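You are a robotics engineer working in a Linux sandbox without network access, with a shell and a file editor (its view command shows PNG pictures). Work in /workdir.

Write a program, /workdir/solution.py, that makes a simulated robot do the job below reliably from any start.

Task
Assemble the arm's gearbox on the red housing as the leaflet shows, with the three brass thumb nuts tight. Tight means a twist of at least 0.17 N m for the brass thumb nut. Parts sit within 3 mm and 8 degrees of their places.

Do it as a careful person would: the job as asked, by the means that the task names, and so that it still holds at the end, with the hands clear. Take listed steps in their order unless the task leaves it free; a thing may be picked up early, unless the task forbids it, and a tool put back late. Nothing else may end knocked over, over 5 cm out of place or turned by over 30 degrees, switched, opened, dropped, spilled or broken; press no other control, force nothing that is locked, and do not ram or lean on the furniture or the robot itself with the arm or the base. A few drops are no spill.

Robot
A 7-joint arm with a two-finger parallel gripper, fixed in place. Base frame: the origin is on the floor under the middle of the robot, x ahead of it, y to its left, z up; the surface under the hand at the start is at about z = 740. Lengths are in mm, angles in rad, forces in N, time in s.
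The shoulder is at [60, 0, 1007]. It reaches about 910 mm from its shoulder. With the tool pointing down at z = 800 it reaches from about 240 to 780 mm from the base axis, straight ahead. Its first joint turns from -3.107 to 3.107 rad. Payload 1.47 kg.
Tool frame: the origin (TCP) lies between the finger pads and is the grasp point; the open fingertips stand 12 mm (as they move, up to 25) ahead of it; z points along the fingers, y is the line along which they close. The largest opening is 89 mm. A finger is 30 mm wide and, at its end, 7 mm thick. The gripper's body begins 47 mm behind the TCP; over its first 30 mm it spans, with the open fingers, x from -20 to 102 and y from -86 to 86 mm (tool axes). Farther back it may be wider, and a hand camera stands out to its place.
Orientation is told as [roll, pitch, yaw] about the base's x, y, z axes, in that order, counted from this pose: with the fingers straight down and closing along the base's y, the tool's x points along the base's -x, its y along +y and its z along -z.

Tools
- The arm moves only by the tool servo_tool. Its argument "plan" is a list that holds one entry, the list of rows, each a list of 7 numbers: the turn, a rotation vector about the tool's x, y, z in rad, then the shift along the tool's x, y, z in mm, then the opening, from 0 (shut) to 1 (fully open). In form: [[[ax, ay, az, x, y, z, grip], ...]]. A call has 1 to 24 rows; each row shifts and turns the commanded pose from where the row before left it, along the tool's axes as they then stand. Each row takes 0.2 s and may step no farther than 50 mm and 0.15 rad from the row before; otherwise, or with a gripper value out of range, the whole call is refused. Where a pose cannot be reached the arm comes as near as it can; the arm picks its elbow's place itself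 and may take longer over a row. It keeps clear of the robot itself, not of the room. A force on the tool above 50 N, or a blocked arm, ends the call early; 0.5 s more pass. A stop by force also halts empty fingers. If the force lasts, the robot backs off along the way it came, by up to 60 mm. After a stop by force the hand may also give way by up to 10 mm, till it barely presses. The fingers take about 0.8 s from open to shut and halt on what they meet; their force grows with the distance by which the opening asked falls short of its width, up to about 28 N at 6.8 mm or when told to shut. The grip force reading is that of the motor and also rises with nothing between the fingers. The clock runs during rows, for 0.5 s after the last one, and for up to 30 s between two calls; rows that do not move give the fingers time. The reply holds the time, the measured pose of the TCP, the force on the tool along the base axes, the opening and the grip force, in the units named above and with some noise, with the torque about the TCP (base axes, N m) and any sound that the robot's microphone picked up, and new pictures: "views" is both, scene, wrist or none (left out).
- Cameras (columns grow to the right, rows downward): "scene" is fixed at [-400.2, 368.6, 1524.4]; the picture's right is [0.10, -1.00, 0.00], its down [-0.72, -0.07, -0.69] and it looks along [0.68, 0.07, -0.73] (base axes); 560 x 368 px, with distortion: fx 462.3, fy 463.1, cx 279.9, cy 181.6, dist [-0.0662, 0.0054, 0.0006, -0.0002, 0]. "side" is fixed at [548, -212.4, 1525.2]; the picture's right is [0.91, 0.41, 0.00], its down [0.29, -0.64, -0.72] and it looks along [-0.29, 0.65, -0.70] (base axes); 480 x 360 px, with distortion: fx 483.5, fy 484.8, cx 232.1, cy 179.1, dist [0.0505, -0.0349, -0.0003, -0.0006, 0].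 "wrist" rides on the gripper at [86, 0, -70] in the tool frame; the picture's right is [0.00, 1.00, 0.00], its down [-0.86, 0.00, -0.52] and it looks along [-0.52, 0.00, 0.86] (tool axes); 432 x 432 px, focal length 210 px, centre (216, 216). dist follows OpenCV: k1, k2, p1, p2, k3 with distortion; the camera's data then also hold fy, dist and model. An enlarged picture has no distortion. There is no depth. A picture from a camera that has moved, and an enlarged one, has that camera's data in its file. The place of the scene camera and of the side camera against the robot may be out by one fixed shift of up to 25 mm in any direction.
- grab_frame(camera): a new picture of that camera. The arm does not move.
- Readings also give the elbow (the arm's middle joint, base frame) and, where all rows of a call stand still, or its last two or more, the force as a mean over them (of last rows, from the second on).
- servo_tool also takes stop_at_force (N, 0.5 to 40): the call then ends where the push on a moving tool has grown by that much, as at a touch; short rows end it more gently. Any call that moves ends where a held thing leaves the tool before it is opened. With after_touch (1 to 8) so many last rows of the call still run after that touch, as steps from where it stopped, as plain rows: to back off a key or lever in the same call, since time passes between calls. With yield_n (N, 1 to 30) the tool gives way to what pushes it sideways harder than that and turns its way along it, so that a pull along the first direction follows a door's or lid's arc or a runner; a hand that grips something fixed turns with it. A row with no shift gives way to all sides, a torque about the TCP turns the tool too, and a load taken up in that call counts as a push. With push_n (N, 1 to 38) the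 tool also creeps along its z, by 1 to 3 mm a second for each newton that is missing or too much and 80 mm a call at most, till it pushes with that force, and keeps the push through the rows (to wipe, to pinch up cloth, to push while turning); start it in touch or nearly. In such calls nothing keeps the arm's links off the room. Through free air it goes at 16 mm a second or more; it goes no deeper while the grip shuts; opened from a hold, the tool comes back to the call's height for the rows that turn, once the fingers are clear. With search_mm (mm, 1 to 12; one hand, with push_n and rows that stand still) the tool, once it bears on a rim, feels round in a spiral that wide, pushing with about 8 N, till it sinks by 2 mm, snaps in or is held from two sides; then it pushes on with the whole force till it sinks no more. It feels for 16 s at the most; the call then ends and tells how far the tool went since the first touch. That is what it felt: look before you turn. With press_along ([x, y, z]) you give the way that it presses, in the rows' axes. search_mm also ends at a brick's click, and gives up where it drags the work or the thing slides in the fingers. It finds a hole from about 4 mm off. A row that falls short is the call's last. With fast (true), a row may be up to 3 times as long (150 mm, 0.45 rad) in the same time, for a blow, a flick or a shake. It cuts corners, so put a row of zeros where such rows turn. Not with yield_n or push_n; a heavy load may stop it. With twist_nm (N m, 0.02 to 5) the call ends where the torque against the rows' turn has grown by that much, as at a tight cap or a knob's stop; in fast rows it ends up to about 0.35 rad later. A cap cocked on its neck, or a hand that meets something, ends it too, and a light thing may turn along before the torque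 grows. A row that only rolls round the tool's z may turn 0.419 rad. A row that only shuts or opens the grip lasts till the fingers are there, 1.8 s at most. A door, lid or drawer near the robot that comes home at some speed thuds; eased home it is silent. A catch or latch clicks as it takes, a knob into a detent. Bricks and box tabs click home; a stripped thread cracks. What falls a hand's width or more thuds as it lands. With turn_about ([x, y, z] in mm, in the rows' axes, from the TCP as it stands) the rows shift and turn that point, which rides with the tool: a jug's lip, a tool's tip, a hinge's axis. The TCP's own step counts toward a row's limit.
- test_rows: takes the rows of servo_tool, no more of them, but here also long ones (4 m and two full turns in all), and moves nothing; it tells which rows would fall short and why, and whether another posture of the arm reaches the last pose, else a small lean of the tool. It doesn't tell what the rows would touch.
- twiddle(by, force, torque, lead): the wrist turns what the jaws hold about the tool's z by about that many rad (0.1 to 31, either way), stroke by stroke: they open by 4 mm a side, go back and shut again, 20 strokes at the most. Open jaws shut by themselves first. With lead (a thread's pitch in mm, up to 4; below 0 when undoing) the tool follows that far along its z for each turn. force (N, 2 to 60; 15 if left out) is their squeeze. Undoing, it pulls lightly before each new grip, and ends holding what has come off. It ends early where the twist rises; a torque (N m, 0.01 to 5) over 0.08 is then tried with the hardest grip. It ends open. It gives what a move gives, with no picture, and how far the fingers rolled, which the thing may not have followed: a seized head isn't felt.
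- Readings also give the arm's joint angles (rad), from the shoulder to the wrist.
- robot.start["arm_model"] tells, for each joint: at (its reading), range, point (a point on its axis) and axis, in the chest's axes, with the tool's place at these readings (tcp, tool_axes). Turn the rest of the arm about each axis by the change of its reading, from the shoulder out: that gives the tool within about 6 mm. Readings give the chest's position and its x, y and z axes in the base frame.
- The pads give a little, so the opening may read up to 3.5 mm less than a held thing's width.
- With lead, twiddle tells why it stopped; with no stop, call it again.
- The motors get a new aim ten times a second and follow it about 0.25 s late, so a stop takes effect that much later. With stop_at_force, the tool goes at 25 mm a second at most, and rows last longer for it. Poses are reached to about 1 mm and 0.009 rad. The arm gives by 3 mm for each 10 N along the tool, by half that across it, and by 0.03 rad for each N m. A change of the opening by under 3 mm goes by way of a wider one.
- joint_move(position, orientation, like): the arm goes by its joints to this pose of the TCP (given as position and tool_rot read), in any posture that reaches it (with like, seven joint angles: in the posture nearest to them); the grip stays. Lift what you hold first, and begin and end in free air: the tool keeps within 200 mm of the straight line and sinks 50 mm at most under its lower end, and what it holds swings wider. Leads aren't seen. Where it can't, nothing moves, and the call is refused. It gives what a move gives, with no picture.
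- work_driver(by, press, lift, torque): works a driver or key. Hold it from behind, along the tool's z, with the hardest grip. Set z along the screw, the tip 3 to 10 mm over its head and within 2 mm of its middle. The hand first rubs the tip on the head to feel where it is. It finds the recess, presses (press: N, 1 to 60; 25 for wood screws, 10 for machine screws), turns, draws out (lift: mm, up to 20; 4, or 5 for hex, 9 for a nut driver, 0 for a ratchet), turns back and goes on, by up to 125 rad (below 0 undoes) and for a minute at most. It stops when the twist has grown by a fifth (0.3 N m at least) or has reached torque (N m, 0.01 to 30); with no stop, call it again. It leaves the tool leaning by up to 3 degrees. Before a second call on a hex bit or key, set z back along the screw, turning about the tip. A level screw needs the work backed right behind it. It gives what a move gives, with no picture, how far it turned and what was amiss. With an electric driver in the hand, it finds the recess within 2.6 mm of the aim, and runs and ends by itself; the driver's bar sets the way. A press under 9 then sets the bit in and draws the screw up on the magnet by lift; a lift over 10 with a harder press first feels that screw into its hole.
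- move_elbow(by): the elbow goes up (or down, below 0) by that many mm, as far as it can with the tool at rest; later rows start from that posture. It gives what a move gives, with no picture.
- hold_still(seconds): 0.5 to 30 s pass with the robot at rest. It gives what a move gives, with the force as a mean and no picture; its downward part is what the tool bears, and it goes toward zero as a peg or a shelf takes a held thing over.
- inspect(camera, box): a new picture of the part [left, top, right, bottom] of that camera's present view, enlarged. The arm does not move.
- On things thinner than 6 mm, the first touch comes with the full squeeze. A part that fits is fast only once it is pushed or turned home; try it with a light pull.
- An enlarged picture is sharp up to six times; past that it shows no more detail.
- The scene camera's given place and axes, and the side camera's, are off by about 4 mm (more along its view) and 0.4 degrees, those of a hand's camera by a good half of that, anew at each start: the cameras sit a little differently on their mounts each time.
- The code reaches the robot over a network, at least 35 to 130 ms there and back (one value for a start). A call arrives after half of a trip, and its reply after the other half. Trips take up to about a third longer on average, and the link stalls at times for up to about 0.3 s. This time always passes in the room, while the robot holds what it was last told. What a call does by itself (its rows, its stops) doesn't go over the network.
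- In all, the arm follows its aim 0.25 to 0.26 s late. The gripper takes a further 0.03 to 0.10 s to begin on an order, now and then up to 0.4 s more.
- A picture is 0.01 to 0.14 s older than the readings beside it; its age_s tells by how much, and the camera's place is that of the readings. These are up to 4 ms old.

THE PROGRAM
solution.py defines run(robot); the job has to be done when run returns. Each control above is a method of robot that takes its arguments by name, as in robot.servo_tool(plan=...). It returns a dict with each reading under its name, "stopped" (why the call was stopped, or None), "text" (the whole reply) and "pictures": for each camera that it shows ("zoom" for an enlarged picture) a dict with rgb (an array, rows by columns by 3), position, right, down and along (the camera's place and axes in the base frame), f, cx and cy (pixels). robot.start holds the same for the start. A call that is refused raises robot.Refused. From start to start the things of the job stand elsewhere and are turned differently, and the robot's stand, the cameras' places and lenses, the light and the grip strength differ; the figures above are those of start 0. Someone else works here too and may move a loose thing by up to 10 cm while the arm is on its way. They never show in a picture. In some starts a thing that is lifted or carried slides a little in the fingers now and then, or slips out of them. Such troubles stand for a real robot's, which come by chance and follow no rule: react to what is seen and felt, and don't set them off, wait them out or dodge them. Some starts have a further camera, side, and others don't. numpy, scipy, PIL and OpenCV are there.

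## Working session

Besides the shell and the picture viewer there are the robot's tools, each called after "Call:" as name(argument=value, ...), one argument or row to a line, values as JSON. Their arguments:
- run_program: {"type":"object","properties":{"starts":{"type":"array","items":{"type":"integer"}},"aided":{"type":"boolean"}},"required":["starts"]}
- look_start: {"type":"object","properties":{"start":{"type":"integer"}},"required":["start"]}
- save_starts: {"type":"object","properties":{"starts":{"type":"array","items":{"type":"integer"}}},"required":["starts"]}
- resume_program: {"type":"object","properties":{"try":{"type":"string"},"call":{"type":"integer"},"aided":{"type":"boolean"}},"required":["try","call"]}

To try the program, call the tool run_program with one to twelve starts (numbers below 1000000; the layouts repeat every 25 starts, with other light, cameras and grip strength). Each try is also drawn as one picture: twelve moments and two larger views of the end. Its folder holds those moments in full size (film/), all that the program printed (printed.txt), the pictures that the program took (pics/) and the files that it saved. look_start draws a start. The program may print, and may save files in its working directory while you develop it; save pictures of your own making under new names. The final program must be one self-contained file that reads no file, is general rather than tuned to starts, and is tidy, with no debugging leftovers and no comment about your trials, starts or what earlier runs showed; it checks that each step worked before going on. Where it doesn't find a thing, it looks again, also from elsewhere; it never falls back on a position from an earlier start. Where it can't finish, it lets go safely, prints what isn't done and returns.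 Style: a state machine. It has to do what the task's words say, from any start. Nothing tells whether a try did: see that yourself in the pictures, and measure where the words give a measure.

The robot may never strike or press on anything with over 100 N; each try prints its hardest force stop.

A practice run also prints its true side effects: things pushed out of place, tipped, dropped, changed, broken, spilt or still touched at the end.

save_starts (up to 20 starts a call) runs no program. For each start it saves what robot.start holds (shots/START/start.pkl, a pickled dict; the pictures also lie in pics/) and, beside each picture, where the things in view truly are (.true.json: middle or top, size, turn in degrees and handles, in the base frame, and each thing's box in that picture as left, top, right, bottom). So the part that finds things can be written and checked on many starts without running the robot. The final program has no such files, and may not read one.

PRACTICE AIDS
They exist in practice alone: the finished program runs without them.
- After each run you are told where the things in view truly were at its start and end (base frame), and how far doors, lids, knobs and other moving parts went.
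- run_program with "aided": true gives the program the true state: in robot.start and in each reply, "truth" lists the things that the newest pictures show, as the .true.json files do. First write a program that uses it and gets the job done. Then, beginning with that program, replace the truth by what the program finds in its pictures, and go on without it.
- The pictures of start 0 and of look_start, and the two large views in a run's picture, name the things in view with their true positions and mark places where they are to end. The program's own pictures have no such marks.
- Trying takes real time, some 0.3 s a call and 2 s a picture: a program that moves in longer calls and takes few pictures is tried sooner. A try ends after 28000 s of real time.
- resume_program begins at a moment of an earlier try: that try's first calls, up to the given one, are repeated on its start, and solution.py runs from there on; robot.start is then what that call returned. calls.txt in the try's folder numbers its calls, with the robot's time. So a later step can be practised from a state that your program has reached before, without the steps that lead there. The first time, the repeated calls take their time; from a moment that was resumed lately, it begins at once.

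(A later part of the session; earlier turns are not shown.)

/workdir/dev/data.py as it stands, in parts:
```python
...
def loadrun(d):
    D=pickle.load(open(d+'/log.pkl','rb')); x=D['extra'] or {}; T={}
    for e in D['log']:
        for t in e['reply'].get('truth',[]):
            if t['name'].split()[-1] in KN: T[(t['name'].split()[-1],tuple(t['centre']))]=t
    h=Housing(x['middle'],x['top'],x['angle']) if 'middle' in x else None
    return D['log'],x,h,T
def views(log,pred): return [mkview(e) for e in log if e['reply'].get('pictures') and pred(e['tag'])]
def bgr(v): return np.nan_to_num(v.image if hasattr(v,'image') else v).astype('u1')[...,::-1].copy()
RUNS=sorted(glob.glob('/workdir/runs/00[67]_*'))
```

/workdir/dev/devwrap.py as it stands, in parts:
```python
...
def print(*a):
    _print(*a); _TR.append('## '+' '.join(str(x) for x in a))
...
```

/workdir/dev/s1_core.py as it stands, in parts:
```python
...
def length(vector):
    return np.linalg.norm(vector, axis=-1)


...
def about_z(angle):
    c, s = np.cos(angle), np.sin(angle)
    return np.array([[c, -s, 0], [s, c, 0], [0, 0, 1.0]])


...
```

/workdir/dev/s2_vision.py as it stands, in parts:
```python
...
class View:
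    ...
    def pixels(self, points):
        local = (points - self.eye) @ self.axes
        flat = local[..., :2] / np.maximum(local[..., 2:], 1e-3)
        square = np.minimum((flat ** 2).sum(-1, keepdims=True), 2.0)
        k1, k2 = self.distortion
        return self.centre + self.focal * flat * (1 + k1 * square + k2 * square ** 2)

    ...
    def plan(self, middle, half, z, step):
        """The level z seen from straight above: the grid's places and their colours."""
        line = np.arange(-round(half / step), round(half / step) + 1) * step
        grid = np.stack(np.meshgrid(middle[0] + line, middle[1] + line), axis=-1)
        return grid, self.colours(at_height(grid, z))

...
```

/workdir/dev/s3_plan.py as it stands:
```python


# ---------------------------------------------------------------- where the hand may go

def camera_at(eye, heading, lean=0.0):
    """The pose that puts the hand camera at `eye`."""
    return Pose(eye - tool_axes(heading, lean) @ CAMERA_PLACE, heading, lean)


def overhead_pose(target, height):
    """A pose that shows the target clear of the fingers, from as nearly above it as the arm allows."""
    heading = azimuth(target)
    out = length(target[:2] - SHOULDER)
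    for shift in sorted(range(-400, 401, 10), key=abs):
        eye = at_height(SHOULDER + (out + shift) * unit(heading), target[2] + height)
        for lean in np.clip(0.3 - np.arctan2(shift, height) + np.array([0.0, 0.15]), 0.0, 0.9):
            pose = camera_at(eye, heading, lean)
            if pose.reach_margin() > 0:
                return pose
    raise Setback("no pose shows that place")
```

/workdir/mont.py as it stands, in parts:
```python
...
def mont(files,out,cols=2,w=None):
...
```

View /tmp/a.png

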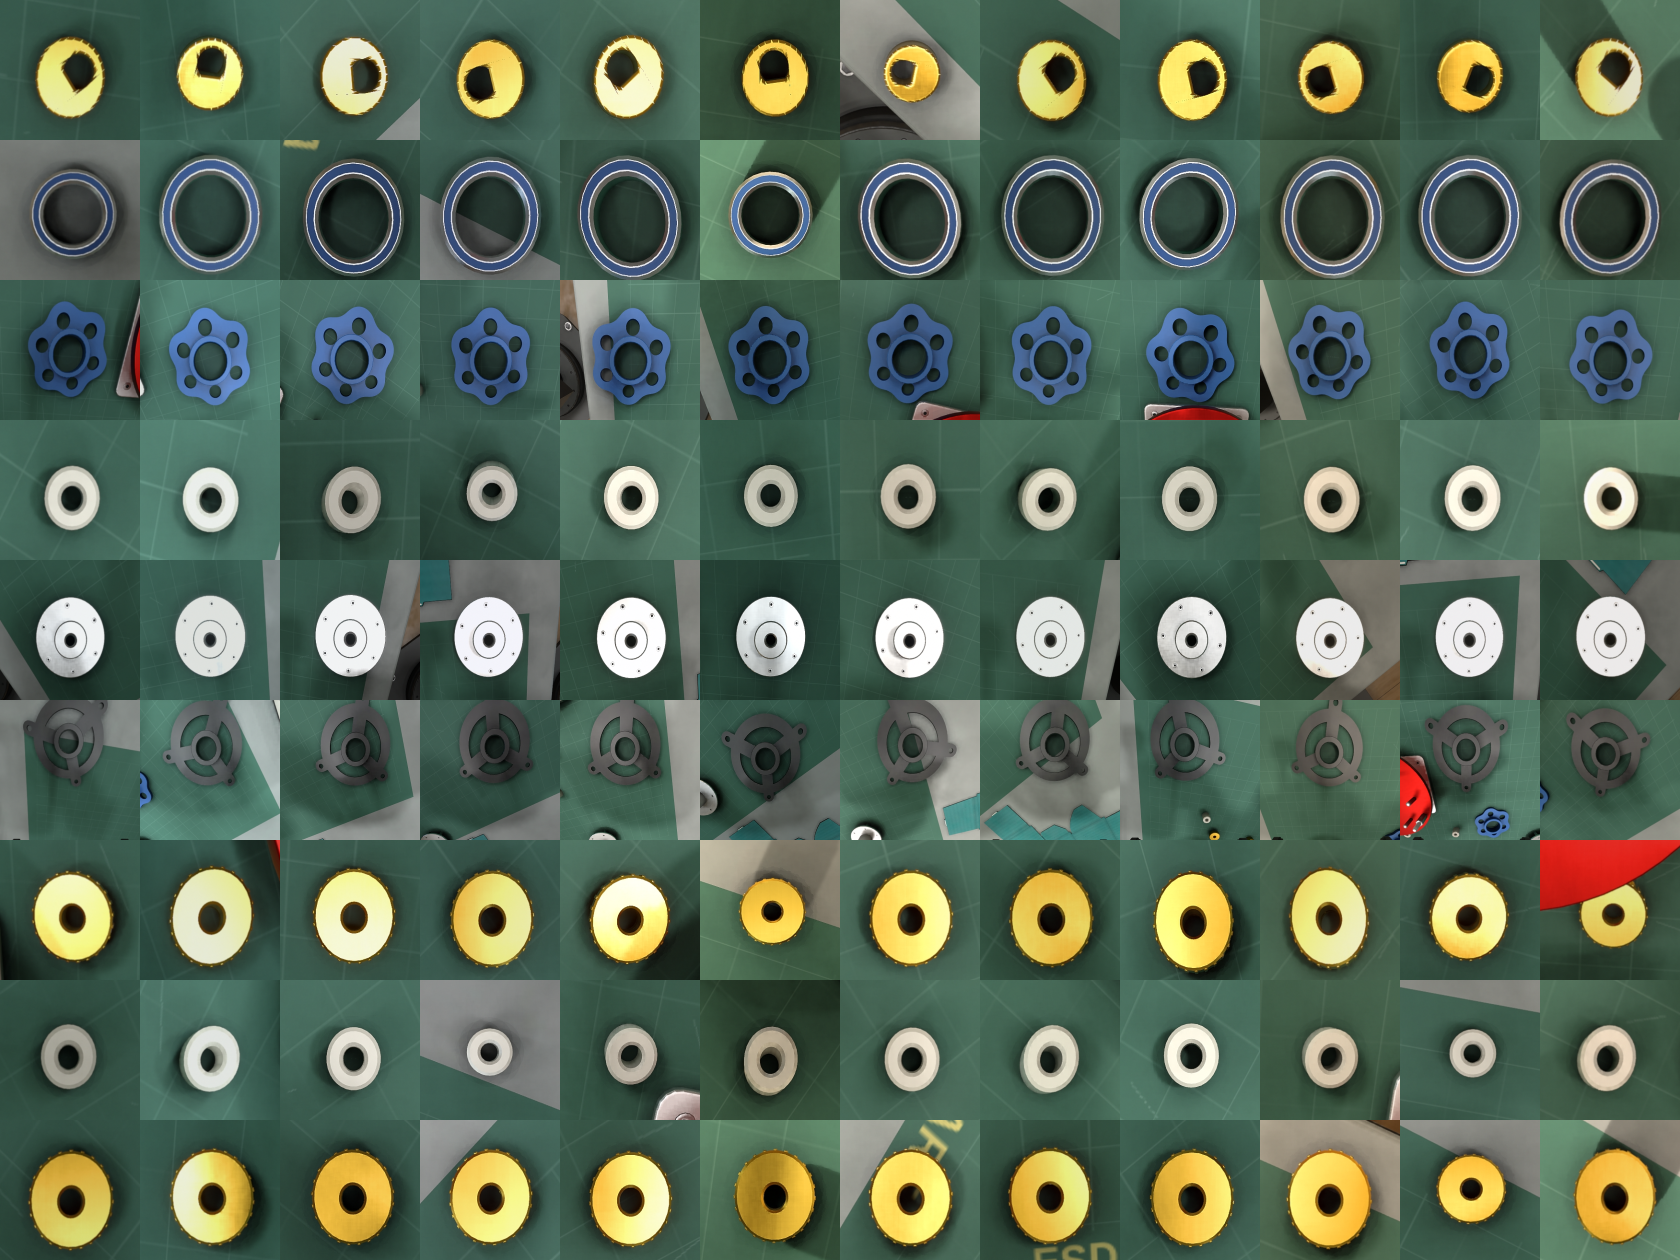

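```bash
cd /workdir/dev && cat build.py devwrap.py && cat s1_core.py
```

```text
import sys
parts=['s1_core.py','s2_vision.py','s2b_parts.py','s3_plan.py','s4_job.py']
import os
src=''.join(open('/workdir/dev/'+p).read() for p in parts if os.path.exists('/workdir/dev/'+p))
open('/workdir/dev/sol.py','w').write(src)
if len(sys.argv)>1: src+=open('/workdir/dev/devwrap.py').read()+open('/workdir/dev/'+sys.argv[1]).read()
open('/workdir/solution.py','w').write(src)
compile(src,'s','exec')


# ================= development only
import pickle as _pk, traceback as _tb, time as _tm
_LOG=[]
class _Rec:
    def __init__(s,robot): s._r=robot; s.start=robot.start; s.Refused=robot.Refused; s.last=robot.start; s.n=0; s.tag=''
    def __getattr__(s,name):
        f=getattr(s._r,name)
        def g(**k):
            s.n+=1
            r=f(**k)
            if 'position' in r: s.last=r
            if 'truth' in r: s.truth=r['truth']
            e=dict(n=s.n,name=name,tag=s.tag,args=k,reply={a:b for a,b in r.items()},state={a:b for a,b in s.last.items() if a not in('pictures','truth','arm_model')})
            if r.get('pictures'):
                e['reply']['pictures']={c:{**p,'rgb':cv2.imencode('.png',p['rgb'])[1]} for c,p in r['pictures'].items()}
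                if _JOB: e['mount']=_JOB[0].mount.copy()
            _LOG.append(e)
            if 'position' in r:
                o={a:b for a,b in k.items() if a!='plan'}
                extra=[l for l in r['text'].split('\n') if not l.startswith(('time_s','position','tool_rot','wrist_force','torque:','grip_width','finger_force','joint angles','elbow','chest','joints allow'))]
                _TR.append(f"{s.n} {r['time_s']} {name[:5]} {len(k['plan'][0]) if 'plan' in k else ''} {o or ''} p{r['position']} r{r['tool_rot']} F{r['wrist_force']} T{r['torque']} w{r['grip_width']}/{r['finger_force']} j3={r['joint angles'][2]} j7={r['joint angles'][6]} {' | '.join(extra)}")
            else: _TR.append(f"{s.n} {name} {k} {s.tag}")
            return r
        return g
_TR=[]; _JOB=[]
_print=print
def print(*a):
    _print(*a); _TR.append('## '+' '.join(str(x) for x in a))
np.set_printoptions(precision=2,suppress=True,linewidth=200)
def _finish(extra=None):
    open('trace.txt','w').write('\n'.join(_TR)+'\n'); _pk.dump(dict(log=_LOG,extra=extra),open('log.pkl','wb'))
"""Assembles the joint gearbox on the red housing, in the leaflet's order.

The hand camera is calibrated on the housing and the table is surveyed. Each part is then
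measured from close by, gripped, checked in the hand, eased into place under a force guard
and checked again in a picture. Lengths are in mm, angles in rad, forces in N.
"""
from collections import namedtuple
from dataclasses import dataclass

import cv2
import numpy as np
from scipy.ndimage import gaussian_filter1d
from scipy.optimize import least_squares
from scipy.spatial.transform import Rotation

TURN = 2 * np.pi
UP = np.array([0.0, 0.0, 1.0])

# The robot.
SHOULDER = np.array([60.0, 0.0])
FULL_OPENING = 89.0
ROLL_RANGE = 2.5
CAMERA_PLACE = np.array([85.6, 0.0, -70.5])
CAMERA_AXES = Rotation.from_matrix([[0, -0.8561, -0.5168], [1, 0, 0], [0, -0.5168, 0.8561]]).as_matrix()
CAMERA_FOCAL, CAMERA_SIZE = 210.1, 432

# The housing. Heights count from the top of its red plate.
TABLE_GUESS, PLATE_HEIGHT, PLATE_RADIUS, FOOT_HALF_SIDE = 740.0, 58.0, 70.0, 55.0
PIN_CIRCLE, PIN_TOP, SHAFT_TOP = 46.0, 22.0, 24.0
STUD_CIRCLE, POST_TOP, STUD_TOP = 61.0, 26.0, 40.0
PIN_ANGLES = np.arange(7) * TURN / 7
STUD_ANGLES = np.radians([90.0, 210.0, 330.0])
ECCENTRICITY = 3.0


class Setback(Exception):
    """A step did not go as planned; the job looks again and tries anew."""


class Slipped(Setback):
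    """The part has left the fingers."""


class GiveUp(Exception):
    """The job cannot be finished."""


def wrap(angle, period=TURN):
    return (angle + period / 2) % period - period / 2


def unit(angle):
    return np.stack([np.cos(angle), np.sin(angle)], axis=-1)


def bearing_of(vector):
    return np.arctan2(vector[..., 1], vector[..., 0])


def length(vector):
    return np.linalg.norm(vector, axis=-1)


def at_height(xy, z):
    xy = np.asarray(xy, float)
    return np.concatenate([xy, np.broadcast_to(z, xy.shape[:-1])[..., None]], axis=-1)


def about_z(angle):
    c, s = np.cos(angle), np.sin(angle)
    return np.array([[c, -s, 0], [s, c, 0], [0, 0, 1.0]])


def azimuth(point):
    return bearing_of(np.asarray(point)[:2] - SHOULDER)


def tool_axes(heading, lean=0.0):
    """Tool axes with the camera side toward `heading`; `lean` points the fingers that way too."""
    c, s = np.cos(lean), np.sin(lean)
    return about_z(heading) @ np.array([[c, 0, s], [0, -1.0, 0], [s, 0, -c]])


def fingertip(opening):
    """How far the fingertips stand ahead of the TCP."""
    return float(np.interp(opening, [0, 27, 44, 65, 89], [25.0, 25.0, 23.7, 19.8, 12.0]))


class Pose(namedtuple("Pose", "place heading lean", defaults=[0.0])):
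    """A pose of the TCP. The heading is not wrapped: it counts on as the wrist rolls."""

    @property
    def axes(self):
        return tool_axes(self.heading, self.lean)

    def shifted(self, step):
        return self._replace(place=self.place + step)

    def at(self, z):
        return self._replace(place=at_height(self.place[:2], z))

    def reach_margin(self):
        """How much farther out or in the arm could go; negative where it cannot come."""
        if abs(self.heading - azimuth(self.place)) > ROLL_RANGE:
            return -1000.0
        wrist = self.place - 215 * self.axes[:, 2]
        out = length(wrist[:2] - SHOULDER)
        return min(712 - np.hypot(out, 1.2 * (wrist[2] - 985)), out - 215)


class Arm:
    """Moves the tool through absolute poses and keeps track of the commanded one."""

    def __init__(self, robot):
        self.robot = robot
        self.reading = robot.start
        self.grip = min(1.0, self.width / FULL_OPENING)
        self.resync()

    @property
    def place(self):
        return np.array(self.reading["position"], float)

    @property
    def axes(self):
        return Rotation.from_euler("xyz", self.reading["tool_rot"]).as_matrix() @ np.diag([-1.0, 1, -1])

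    @property
    def width(self):
        return self.reading["grip_width"]

    @property
    def force(self):
        return np.array(self.reading["wrist_force"], float)

    @property
    def pose(self):
        """The commanded pose."""
        x = self.aim_axes[:, 0]
        joints = self.reading["joint angles"]
        rough = azimuth(self.aim_place) - joints[6]
        return Pose(self.aim_place.copy(), rough + wrap(bearing_of(x) - rough), np.arcsin(x[2]))

    def resync(self, share=1.0):
        """Draws the believed command toward the measured pose."""
        if share == 1.0:
            self.aim_place, self.aim_axes = self.place, self.axes
            return
        self.aim_place = self.aim_place + share * (self.place - self.aim_place)
        error = Rotation.from_matrix(self.aim_axes.T @ self.axes).as_rotvec()
        self.aim_axes = self.aim_axes @ Rotation.from_rotvec(share * error).as_matrix()

    def call(self, tool, **arguments):
        reply = getattr(self.robot, tool)(**arguments)
        if "position" in reply:
            self.reading = reply
        return reply

    def _rows(self, poses, step):
        """Rows that lead through the poses, easing in and out on each leg."""
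        rows, here = [], self.pose
        for goal in poses:
            span = max(length(goal.place - here.place) / step,
                       np.hypot(goal.heading - here.heading, goal.lean - here.lean) / 0.13)
            count = max(1, int(np.ceil(span)))
            shares = np.ones(1) if span < 0.3 else np.r_[0.5, np.ones(count), 0.5]
            for s in np.cumsum(shares) / shares.sum():
                place = here.place + s * (goal.place - here.place)
                axes = tool_axes(here.heading + s * (goal.heading - here.heading),
                                 here.lean + s * (goal.lean - here.lean))
                turn = Rotation.from_matrix(self.aim_axes.T @ axes).as_rotvec()
                turn *= min(1.0, 0.149 / max(length(turn), 1e-9))
                rows.append([*turn, *(self.aim_axes.T @ (place - self.aim_place)), self.grip])
                self.aim_place = place
                self.aim_axes = self.aim_axes @ Rotation.from_rotvec(turn).as_matrix()
            here = goal
        return rows

    def _still(self, count):
        return [[0, 0, 0, 0, 0, 0, self.grip]] * count

    def _send(self, rows, **options):
        """Sends the rows and returns why they were stopped, or None."""
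        for first in range(0, len(rows), 24):
            plan = [[[float(value) for value in row] for row in rows[first:first + 24]]]
            stopped = self.call("servo_tool", plan=plan, **options)["stopped"]
            if stopped:
                return stopped
        return None

    def move(self, *poses, step=45.0):
        """Goes through the poses in free air."""
        stopped = self._send(self._rows(poses, step) + self._still(1))
        missed = length(self.place - self.aim_place)
        if stopped or missed > 6:
            self.resync()
            raise Setback(stopped or f"the hand ended {missed:.0f} mm from its aim")
        self.resync(0.25)

    def feel(self, goal, force, step=4.0):
        """Goes toward a pose until something pushes back; tells whether something did."""
        start = self.aim_place
        stopped = self._send(self._rows([goal], step), stop_at_force=force)
        if stopped:
            way = (goal.place - start) / max(length(goal.place - start), 1e-9)
            self.aim_place = start + way * ((self.place - start) @ way)
        return bool(stopped)

    def press(self, force, rows=5, **options):
        """Pushes along the fingers with a steady force."""
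        self._send(self._still(rows), push_n=force, **options)
        self.resync()

    def set_opening(self, width):
        self.grip = float(np.clip(width / FULL_OPENING, 0, 1))
        self._send(self._still(1))

    def tidy_elbow(self):
        """Brings the elbow back over the arm's plane where it has wandered off."""
        joints = list(self.reading["joint angles"])
        if abs(joints[2]) < 0.6:
            return
        pose = self.pose
        like = [azimuth(pose.place), joints[1], 0.0, joints[3], 0.0, joints[5],
                azimuth(pose.place) - pose.heading]
        try:
            self.call("joint_move", position=self.reading["position"],
                      orientation=self.reading["tool_rot"], like=[float(q) for q in like])
        except self.robot.Refused:
            return
        self.resync()
```

```bash
cd /workdir/dev && cat s2_vision.py s3_plan.py s4_job.py d1.py data.py
```

```text
# ---------------------------------------------------------------- pictures

class View:
    """A picture with its lens and the camera's place."""

    def __init__(self, picture, place=None, axes=None):
        self.image = picture["rgb"].astype(np.float32)
        self.focal = np.array([picture["f"], picture.get("fy", picture["f"])])
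        self.centre = np.array([picture["cx"], picture["cy"]]) - 0.5
        self.distortion = picture.get("dist", [0.0, 0.0])[:2]
        self.tool_place, self.tool_axes = place, axes
        self.eye = np.array(picture["position"], float)
        self.axes = np.array([picture["right"], picture["down"], picture["along"]], float).T

    def mounted(self, mount):
        """Places a hand camera's view from the tool's pose and the mount's six errors."""
        self.eye, self.axes = camera_pose(self.tool_place, self.tool_axes, mount)
        return self

    def pixels(self, points):
        local = (points - self.eye) @ self.axes
        flat = local[..., :2] / np.maximum(local[..., 2:], 1e-3)
        square = np.minimum((flat ** 2).sum(-1, keepdims=True), 2.0)
        k1, k2 = self.distortion
        return self.centre + self.focal * flat * (1 + k1 * square + k2 * square ** 2)

    def on_level(self, pixels, z):
        """Where the rays through these pixels meet the level z."""
        rays = at_height((pixels - self.centre) / self.focal, 1.0) @ self.axes.T
        return (self.eye + rays * ((z - self.eye[2]) / rays[..., 2])[..., None])[..., :2]

    def colours(self, points):
        """The colours seen at points in space; nan outside the picture."""
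        where = np.clip(self.pixels(points), -9, 9999).astype(np.float32)
        grid = where.reshape(-1, where.shape[-2], 2)
        found = cv2.remap(self.image, grid, None, cv2.INTER_LINEAR, borderValue=(np.nan,) * 3)
        return found.reshape(points.shape)

    def plan(self, middle, half, z, step):
        """The level z seen from straight above: the grid's places and their colours."""
        line = np.arange(-round(half / step), round(half / step) + 1) * step
        grid = np.stack(np.meshgrid(middle[0] + line, middle[1] + line), axis=-1)
        return grid, self.colours(at_height(grid, z))

    def edges(self, points, normals, reach, feature):
        """Along each normal, the place where the feature falls most steeply, and by how much."""
        line, step = np.linspace(-reach, reach, 41, retstep=True)
        profile = feature(self.colours(points[:, None] + line[:, None] * normals[:, None]))
        fall = np.nan_to_num(-gaussian_filter1d(profile, max(1.0, 0.12 / step), axis=1, order=1)) / step
        best = np.clip(fall.argmax(axis=1), 1, 39)
        before, peak, after = (fall[np.arange(len(best)), best + k] for k in (-1, 0, 1))
        fine = np.clip(0.5 * (before - after) / np.minimum(before - 2 * peak + after, -1e-9), -1, 1)
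        return line[best] + step * fine, np.where(np.isfinite(profile).all(axis=1), peak, 0.0)


def camera_pose(tool_place, axes, mount):
    return (tool_place + axes @ (CAMERA_PLACE + mount[:3]),
            axes @ CAMERA_AXES @ Rotation.from_rotvec(mount[3:]).as_matrix())


def redness(colour):
    r, g, b = np.moveaxis(colour, -1, 0)
    return np.clip((r - 1.4 * g - 0.6 * np.abs(g - b)) / (r + 25), 0, 1)


def greenness(colour):
    r, g, b = np.moveaxis(colour, -1, 0)
    return np.minimum(g - r, 2.5 * (g - b)) / (g + 15)


def greyness(colour):
    return colour.min(axis=-1) / (colour.max(axis=-1) + 10)


def steel_on_red(colour):
    return np.clip((colour[..., 1] / (colour[..., 0] + 8) - 0.4) / 0.3, 0, 1)


def ring(radius, z, count=60, middle=(0.0, 0.0)):
    """Points of a level circle and their outward normals."""
    way = unit(np.arange(count) * TURN / count)
    return at_height(middle + radius * way, z), at_height(way, 0.0)


def band_mean(values, inner, outer, step):
    """The mean of a plan's values over an annulus round every place."""
    line = np.arange(-np.ceil(outer / step), np.ceil(outer / step) + 1) * step
    distance = np.hypot(*np.meshgrid(line, line))
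    kernel = ((distance >= inner) & (distance <= outer)).astype(np.float32)
    return cv2.filter2D(np.nan_to_num(values).astype(np.float32), -1, kernel / kernel.sum(),
                        borderType=cv2.BORDER_CONSTANT)


# ---------------------------------------------------------------- the housing

@dataclass
class Housing:
    middle: np.ndarray
    top: float
    angle: float = 0.0

    @property
    def table(self):
        return self.top - PLATE_HEIGHT

    @property
    def pins(self):
        return self.middle + PIN_CIRCLE * unit(self.angle + PIN_ANGLES)

    @property
    def studs(self):
        return self.middle + STUD_CIRCLE * unit(self.angle + STUD_ANGLES)


def spot_plate(view, around, half):
    """The likeliest place of the red plate in a view, and how well it fits (up to 1)."""
    grid, colour = view.plan(around, half, TABLE_GUESS + PLATE_HEIGHT, 3.0)
    red = (np.nan_to_num(redness(colour)) > 0.25).astype(np.float32)
    score = band_mean(red, 0, PLATE_RADIUS, 3.0) - band_mean(red, PLATE_RADIUS + 3, PLATE_RADIUS + 25, 3.0)
    best = np.unravel_index(score.argmax(), score.shape)
    return grid[best], float(score[best])


def rim_pixels(view, housing, reach):
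    """Pixels on the plate's upper edge, where that edge is its outline."""
    points, normals = ring(PLATE_RADIUS, housing.top, 90, housing.middle)
    shift, strength = view.edges(points, normals, reach, lambda c: c[..., 0] - c[..., 1])
    good = (((points - view.eye) * normals).sum(axis=1) > 5) & (strength > 0.3 * np.percentile(strength, 70))
    return view.pixels(points + shift[:, None] * normals)[good & (strength > 5)]


def pin_pixel(view, place, z):
    """The pixel in the middle of a pin's bright end, or None where it is not seen alone."""
    for _ in range(3):
        grid, colour = view.plan(place, 4.6, z, 0.2)
        weight = steel_on_red(colour) * (length(grid - place) < 4.6)
        area = weight.sum() * 0.04
        if not area > 5:
            return None
        place = (grid * weight[..., None]).sum(axis=(0, 1)) / weight.sum()
    return view.pixels(at_height(place, z)) if 18 < area < 38 else None


def housing_angle(views, housing):
    """The housing's turn, from the seven pins and then from the three studs."""
    def seen(angles, radius, z, feature):
        points = at_height(housing.middle + radius * unit(angles), housing.top + z)
        return sum(np.nan_to_num(feature(view.colours(points))).sum(axis=1) for view in views)

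    trials = np.radians(np.arange(0, 360 / 7, 0.25))
    score = sum(seen(trials[:, None] + PIN_ANGLES, PIN_CIRCLE + d, PIN_TOP - 1, steel_on_red) for d in (-2, 0, 2))
    trials = trials[gaussian_filter1d(score, 6, mode="wrap").argmax()] + PIN_ANGLES
    score = sum(seen(trials[:, None] + STUD_ANGLES, STUD_CIRCLE, z, greyness) for z in range(26, 41, 2))
    return trials[score.argmax()]


def calibrate(views, housing):
    """Fits the housing's pose and the camera's mount to several views of the bare housing."""
    def model(x):
        return Housing(x[:2], x[2], x[3]), x[4:]

    def misfit(x):
        housing, mount = model(x)
        errors = [mount[:3] / 30, mount[3:] / 0.1, [(housing.table - TABLE_GUESS) / 10]]
        for view, rim, pins in observed:
            view.mounted(mount)
            errors.append(0.5 * (length(view.on_level(rim, housing.top) - housing.middle) - PLATE_RADIUS + 0.2))
            errors += [view.on_level(pixel, housing.top + PIN_TOP - 1) - housing.pins[k] for k, pixel in pins]
        return np.concatenate(errors)

    x = np.r_[housing.middle, housing.top, np.zeros(7)]
    for stage, reach in enumerate((10, 4, 2, 1.5)):
        housing, mount = model(x)
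        views = [view.mounted(mount) for view in views]
        if stage == 2:
            x[3] = housing.angle = housing_angle(views, housing)
        observed = []
        for view in views:
            pins = [(k, pin_pixel(view, pin, housing.top + PIN_TOP - 1))
                    for k, pin in enumerate(housing.pins) if stage >= 2]
            observed.append((view, rim_pixels(view, housing, reach), [p for p in pins if p[1] is not None]))
        fit = least_squares(misfit, x, loss="soft_l1", f_scale=0.2, x_scale=[1, 1, 1, 0.01, 1, 1, 1, 0.01, 0.01, 0.01])
        x = fit.x
    pins_seen = sum(len(pins) for _, _, pins in observed)
    if pins_seen < 3 * len(views) or np.median(np.abs(fit.fun)) > 0.25:
        raise Setback("the pictures do not fit the housing")
    return model(x)


def shaft_flat(view, housing):
    """The direction in which the flat of the drive shaft faces, and the misfit of its outline."""
    points, normals = ring(3.6, housing.top + SHAFT_TOP - 0.7, 120, housing.middle)
    shift, _ = view.edges(points, normals, 1.8, steel_on_red)
    outline = points[:, :2] + shift[:, None] * normals[:, :2] - housing.middle

    def misfit(x):
        local = outline - x[:2]
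        return np.maximum(length(local) - 4.0, local @ unit(x[2]) - 3.0) - x[3]

    fits = [least_squares(misfit, [0, 0, angle, 0], loss="soft_l1", f_scale=0.05)
            for angle in np.arange(8) * TURN / 8]
    best = min(fits, key=lambda fit: fit.cost)
    return best.x[2], float(np.abs(best.fun).mean())


def mat_frame(view, housing):
    """The direction from the robot across the green mat, and how far behind the housing it ends."""
    grid, colour = view.plan(housing.middle, 330, housing.table, 3.0)
    green = (np.nan_to_num(greenness(colour)) > 0.12).astype(np.uint8)
    green = cv2.morphologyEx(green, cv2.MORPH_OPEN, np.ones((3, 3), np.uint8))
    outward = azimuth(housing.middle)
    offsets = (grid - housing.middle)[green > 0]
    if len(offsets) < 3000:
        return outward, 150.0
    trials = outward + np.radians(np.arange(-44, 45))
    limits = np.percentile(offsets @ unit(trials).T, [1.5, 98.5], axis=0)
    best = (limits[1] - limits[0]).argmin()
    return trials[best], float(limits[1, best])


# ---------------------------------------------------------------- where the hand may go

def camera_at(eye, heading, lean=0.0):
    """The pose that puts the hand camera at `eye`."""
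    return Pose(eye - tool_axes(heading, lean) @ CAMERA_PLACE, heading, lean)


def overhead_pose(target, height):
    """A pose that shows the target clear of the fingers, from as nearly above it as the arm allows."""
    heading = azimuth(target)
    out = length(target[:2] - SHOULDER)
    for shift in sorted(range(-400, 401, 10), key=abs):
        eye = at_height(SHOULDER + (out + shift) * unit(heading), target[2] + height)
        for lean in np.clip(0.3 - np.arctan2(shift, height) + np.array([0.0, 0.15]), 0.0, 0.9):
            pose = camera_at(eye, heading, lean)
            if pose.reach_margin() > 0:
                return pose
    raise Setback("no pose shows that place")


# ---------------------------------------------------------------- the job

class Job:
    def __init__(self, robot):
        self.arm = Arm(robot)
        self.mount = np.zeros(6)
        self.housing = None

    def snap(self, target=None, half=None):
        """A picture of the hand camera: all of it, or enlarged round a target."""
        arm = self.arm
        if target is None:
            picture = arm.call("grab_frame", camera="wrist")["pictures"]["wrist"]
        else:
            eye, axes = camera_pose(arm.place, arm.axes, self.mount)
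            corners = (target + ring(half, 0.0, 16)[0] - eye) @ axes
            pixels = CAMERA_SIZE / 2 + CAMERA_FOCAL * corners[:, :2] / np.maximum(corners[:, 2:], 1.0)
            side = int(np.clip(np.ptp(pixels, axis=0).max(), 72, CAMERA_SIZE))
            left, top = np.clip((pixels.min(axis=0) + pixels.max(axis=0) - side) / 2, 0, CAMERA_SIZE - side)
            box = [int(left), int(top), int(left) + side, int(top) + side]
            picture = arm.call("inspect", camera="wrist", box=box)["pictures"]["zoom"]
        return View(picture, arm.place, arm.axes).mounted(self.mount)

    def find_housing(self):
        arm = self.arm
        views = [View(picture) for picture in arm.robot.start["pictures"].values()]
        guesses = sorted((spot_plate(view, SHOULDER + [200, 0], 750) for view in views), key=lambda g: -g[1])
        places = [place for place, score in guesses if score > 0.2]
        places += [SHOULDER + 520 * unit(angle) for angle in (0.5, 0.0, 1.0, -0.5, 1.5, -1.0, -1.5)]
        for place in places:
            for _ in range(2):
                arm.move(overhead_pose(at_height(place, TABLE_GUESS), 400))
                view = self.snap()
                seen, score = spot_plate(view, place, 400)
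                if score < 0.4:
                    break
                if score > 0.7 and length(seen - place) < 80:
                    self.housing = Housing(seen, TABLE_GUESS + PLATE_HEIGHT)
                    self.outward, self.mat_depth = mat_frame(view, self.housing)
                    return
                place = seen
        raise GiveUp("the red housing was not found")

    def measure_housing(self):
        arm, middle = self.arm, at_height(self.housing.middle, self.housing.top)
        views = []
        for turn, lean, back, height in ((0.0, 0.3, 0, 190), (1.0, 0.0, 70, 170), (2.0, -0.15, 70, 170),
                                         (0.7, 0.0, 10, 250), (-0.8, 0.3, -20, 180), (-2.0, 0.0, 50, 165),
                                         (-1.0, 0.0, 0, 165)):
            heading = azimuth(middle) + turn
            pose = camera_at(middle + at_height(back * unit(heading), height), heading, lean)
            if pose.reach_margin() > 0:
                arm.move(pose)
                views.append(self.snap(middle, 85))
        self.housing, self.mount = calibrate(views, self.housing)
        self.flat, misfit = shaft_flat(self.snap(at_height(self.housing.middle, self.housing.top + SHAFT_TOP), 10), self.housing)
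        print(self.housing, self.mount, np.degrees([self.flat, self.outward]), misfit, self.mat_depth)

    def survey_places(self):
        ahead, left = unit(self.outward), unit(self.outward + np.pi / 2)
        spots = [(-100, -290), (100, -290), (100, -100), (100, 100), (100, 290), (-100, 290), (-100, 100), (-100, -100)]
        return [at_height(self.housing.middle + a * ahead + b * left, self.housing.table) for a, b in spots]
def run(robot):
    rec=_Rec(robot); job=Job(rec); _JOB.append(job); ex={}
    try:
        rec.tag='find'; job.find_housing(); rec.tag='cal'; job.measure_housing()
        h=job.housing; ex.update(middle=h.middle,top=h.top,angle=h.angle,mount=job.mount,outward=job.outward,depth=job.mat_depth,flat=job.flat)
        T={}
        def note(tr):
            for t in tr:
                if t['name'].split()[-1] in('cam','bearing','disc','roller','flange','cover','nut'): T[(t['name'],tuple(t['centre']))]=t
        note(robot.start['truth'])
        rec.tag='survey'
        for P in job.survey_places():
            job.arm.move(overhead_pose(P,290)); job.snap(P,150); job.arm.tidy_elbow()
        seen={}
        for t in sorted(T.values(),key=lambda t:azimuth(np.array(t['centre']))):
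            k=t['name'].split()[-1]; seen[k]=seen.get(k,0)+1
            if seen[k]>3: continue
            P=at_height(t['centre'][:2],t['foot_top_z'][1]); d=P[:2]-h.middle
            rec.tag='look '+k
            e=P+np.array([0,0,205.]); 
            if length(d)<130: e[:2]+=d/length(d)*25
            pose=camera_at(e,azimuth(P)+(len(_LOG)%3-1)*1.2)
            if pose.reach_margin()<0: pose=overhead_pose(P,215)
            job.arm.move(pose); job.snap(P,{'disc':55,'cover':85,'flange':50}.get(k,25)); job.arm.tidy_elbow()
    except Exception: print(_tb.format_exc())
    finally: _finish(ex)
import pickle,glob,sys,numpy as np,cv2
sys.path.insert(0,'/workdir')
from mont import mont
from sol import *
from lib0 import Rof
np.set_printoptions(precision=2,suppress=True,linewidth=200)
KN=('cam','bearing','disc','roller','flange','cover','nut')
def mkview(e):
    p=dict(list(e['reply']['pictures'].values())[0]); p['rgb']=cv2.imdecode(p['rgb'],1)
    v=View(p,np.array(e['state']['position']),Rof(e['state']['tool_rot'])).mounted(e['mount']); v.e=e; return v
def loadrun(d):
    D=pickle.load(open(d+'/log.pkl','rb')); x=D['extra'] or {}; T={}
    for e in D['log']:
        for t in e['reply'].get('truth',[]):
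            if t['name'].split()[-1] in KN: T[(t['name'].split()[-1],tuple(t['centre']))]=t
    h=Housing(x['middle'],x['top'],x['angle']) if 'middle' in x else None
    return D['log'],x,h,T
def views(log,pred): return [mkview(e) for e in log if e['reply'].get('pictures') and pred(e['tag'])]
def bgr(v): return np.nan_to_num(v.image if hasattr(v,'image') else v).astype('u1')[...,::-1].copy()
RUNS=sorted(glob.glob('/workdir/runs/00[67]_*'))
```

```bash
cd /workdir/dev && cat ../mont.py && ls ../runs && python3 build.py && cat > v1.py <<'E'
from data import *
log,x,h,T=loadrun(RUNS[3])
V=views(log,lambda t:t=='survey')
print([v.image.shape for v in V],[v.focal for v in V])
mont([bgr(v) for v in V],'/tmp/a.png',4,450)
for k,t in T.items(): print(k,t.get('yaw_deg'),t.get('foot_top_z'), np.round(about_z(-x['outward'])[:2,:2]@(np.array(k[1][:2])-h.middle)))
print(list(T.values())[0])
E
python3 v1.py
```

```text
import sys, cv2, numpy as np
def mont(files,out,cols=2,w=None):
    ims=[cv2.imread(f) if isinstance(f,str) else f for f in files]
    if w: ims=[cv2.resize(i,(w,int(i.shape[0]*w/i.shape[1])),interpolation=cv2.INTER_CUBIC if w>i.shape[1] else cv2.INTER_AREA) for i in ims]
    H=max(i.shape[0] for i in ims);W=max(i.shape[1] for i in ims)
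    rows=(len(ims)+cols-1)//cols
    M=np.zeros((rows*H,cols*W,3),np.uint8)
    for k,i in enumerate(ims):
        M[k//cols*H:k//cols*H+i.shape[0],k%cols*W:k%cols*W+i.shape[1]]=i
    cv2.imwrite(out,M)
if __name__=='__main__':
    mont(sys.argv[4:],sys.argv[1],int(sys.argv[2]),int(sys.argv[3]) or None)
002_start0
003_start0
004_start0
005_start0
006_start25
006_start26
006_start27
006_start28
006_start29
006_start30
007_start10
007_start31
007_start32
007_start33
007_start34
007_start36
[(432, 432, 3), (432, 432, 3), (432, 432, 3), (432, 432, 3), (432, 432, 3), (432, 432, 3), (432, 432, 3), (432, 432, 3)] [array([392.8, 392.8]), array([396.3, 396.3]), array([391.1, 391.1]), array([391.1, 391.1]), array([396.3, 396.3]), array([389.5, 389.5]), array([392.8, 392.8]), array([392.8, 392.8])]
('cam', (140.0, 685.0, 746.0)) None [740.0, 752.0] [  3. 285.]
('bearing', (194.0, 344.0, 746.0)) None [740.0, 752.0] [-198.    4.]
('disc', (347.0, 307.0, 749.0)) None [740.0, 758.0] [-114. -129.]
('roller', (271.0, 343.0, 750.0)) None [740.0, 760.0] [-143.  -50.]
('roller', (257.0, 623.0, 750.0)) None [740.0, 760.0] [ 43. 159.]
('roller', (202.0, 529.0, 750.0)) None [740.0, 760.0] [-62. 131.]
('roller', (425.0, 431.0, 750.0)) None [740.0, 760.0] [ 28. -96.]
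('roller', (107.0, 597.0, 750.0)) None [740.0, 760.0] [-82. 246.]
('roller', (369.0, 689.0, 750.0)) None [740.0, 760.0] [169. 128.]
('roller', (122.0, 528.0, 750.0)) None [740.0, 760.0] [-120.  186.]
('flange', (452.0, 141.0, 764.0)) None [740.0, 788.0] [-156. -321.]
('cover', (519.0, 353.0, 748.0)) None [740.0, 757.0] [  41. -217.]
('nut', (262.0, 686.0, 747.0)) None [740.0, 754.0] [ 91. 201.]
('nut', (23.0, 626.0, 747.0)) None [740.0, 754.0] [-122.  325.]
('nut', (173.0, 786.0, 747.0)) None [740.0, 754.0] [ 97. 334.]
{'name': 'brass cam', 'centre': [140.0, 685.0, 746.0], 'size': [20.0, 20.0, 12.0], 'yaw': 9.0, 'tilt': 0, 'foot_top_z': [740.0, 752.0]}
```

View /tmp/a.png

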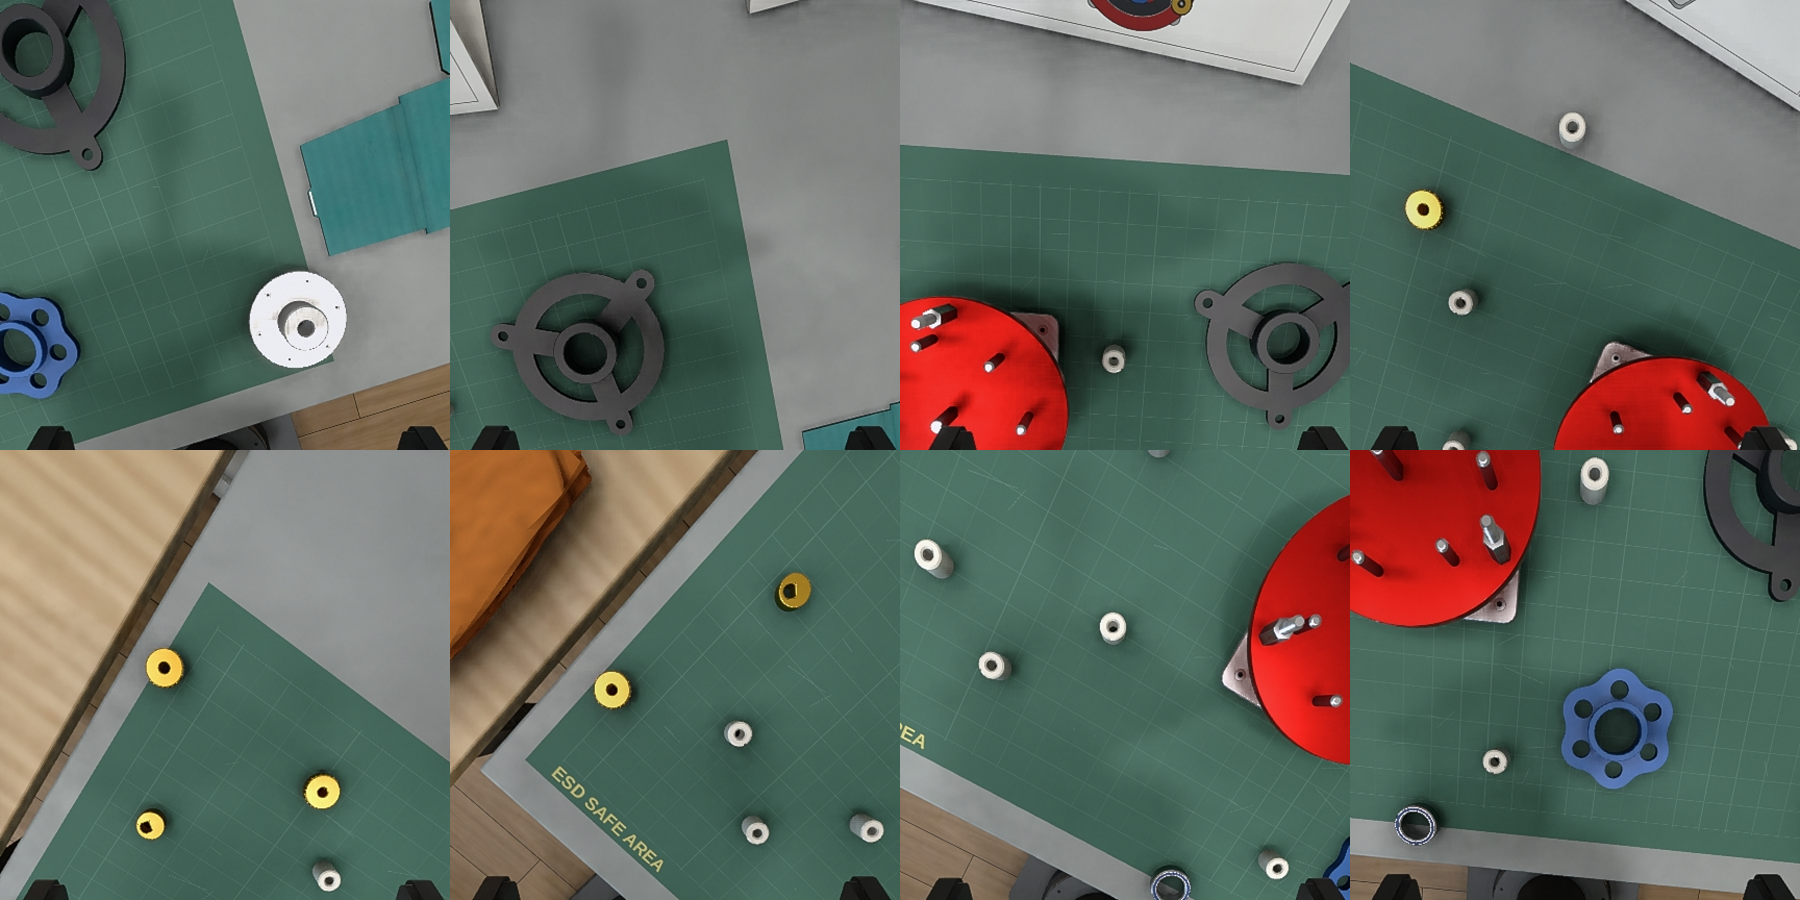

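```bash
cd /workdir/dev && cat > v2.py <<'E'
from data import *
import sys
ims=[]
for k in ('cam','bearing','roller','nut','flange','disc'):
  for d in RUNS:
    log,x,h,T=loadrun(d)
    V=views(log,lambda t:t=='look '+k)
    v=V[0]
    ts=[t for (kk,c),t in T.items() if kk==k]
    t=min(ts,key=lambda t:length(v.pixels(np.array(t['centre']))-216))
    z={'flange':761,'disc':748}.get(k,t['foot_top_z'][1])
    half={'flange':38,'disc':46,'bearing':19}.get(k,15)
    g,c=v.plan(np.array(t['centre'][:2]),half,z,half/75)
    ims.append(bgr(c)[::-1])
mont(ims,'/tmp/a.png',12,150)
E
python3 v2.py
```

```text
(no output)
```

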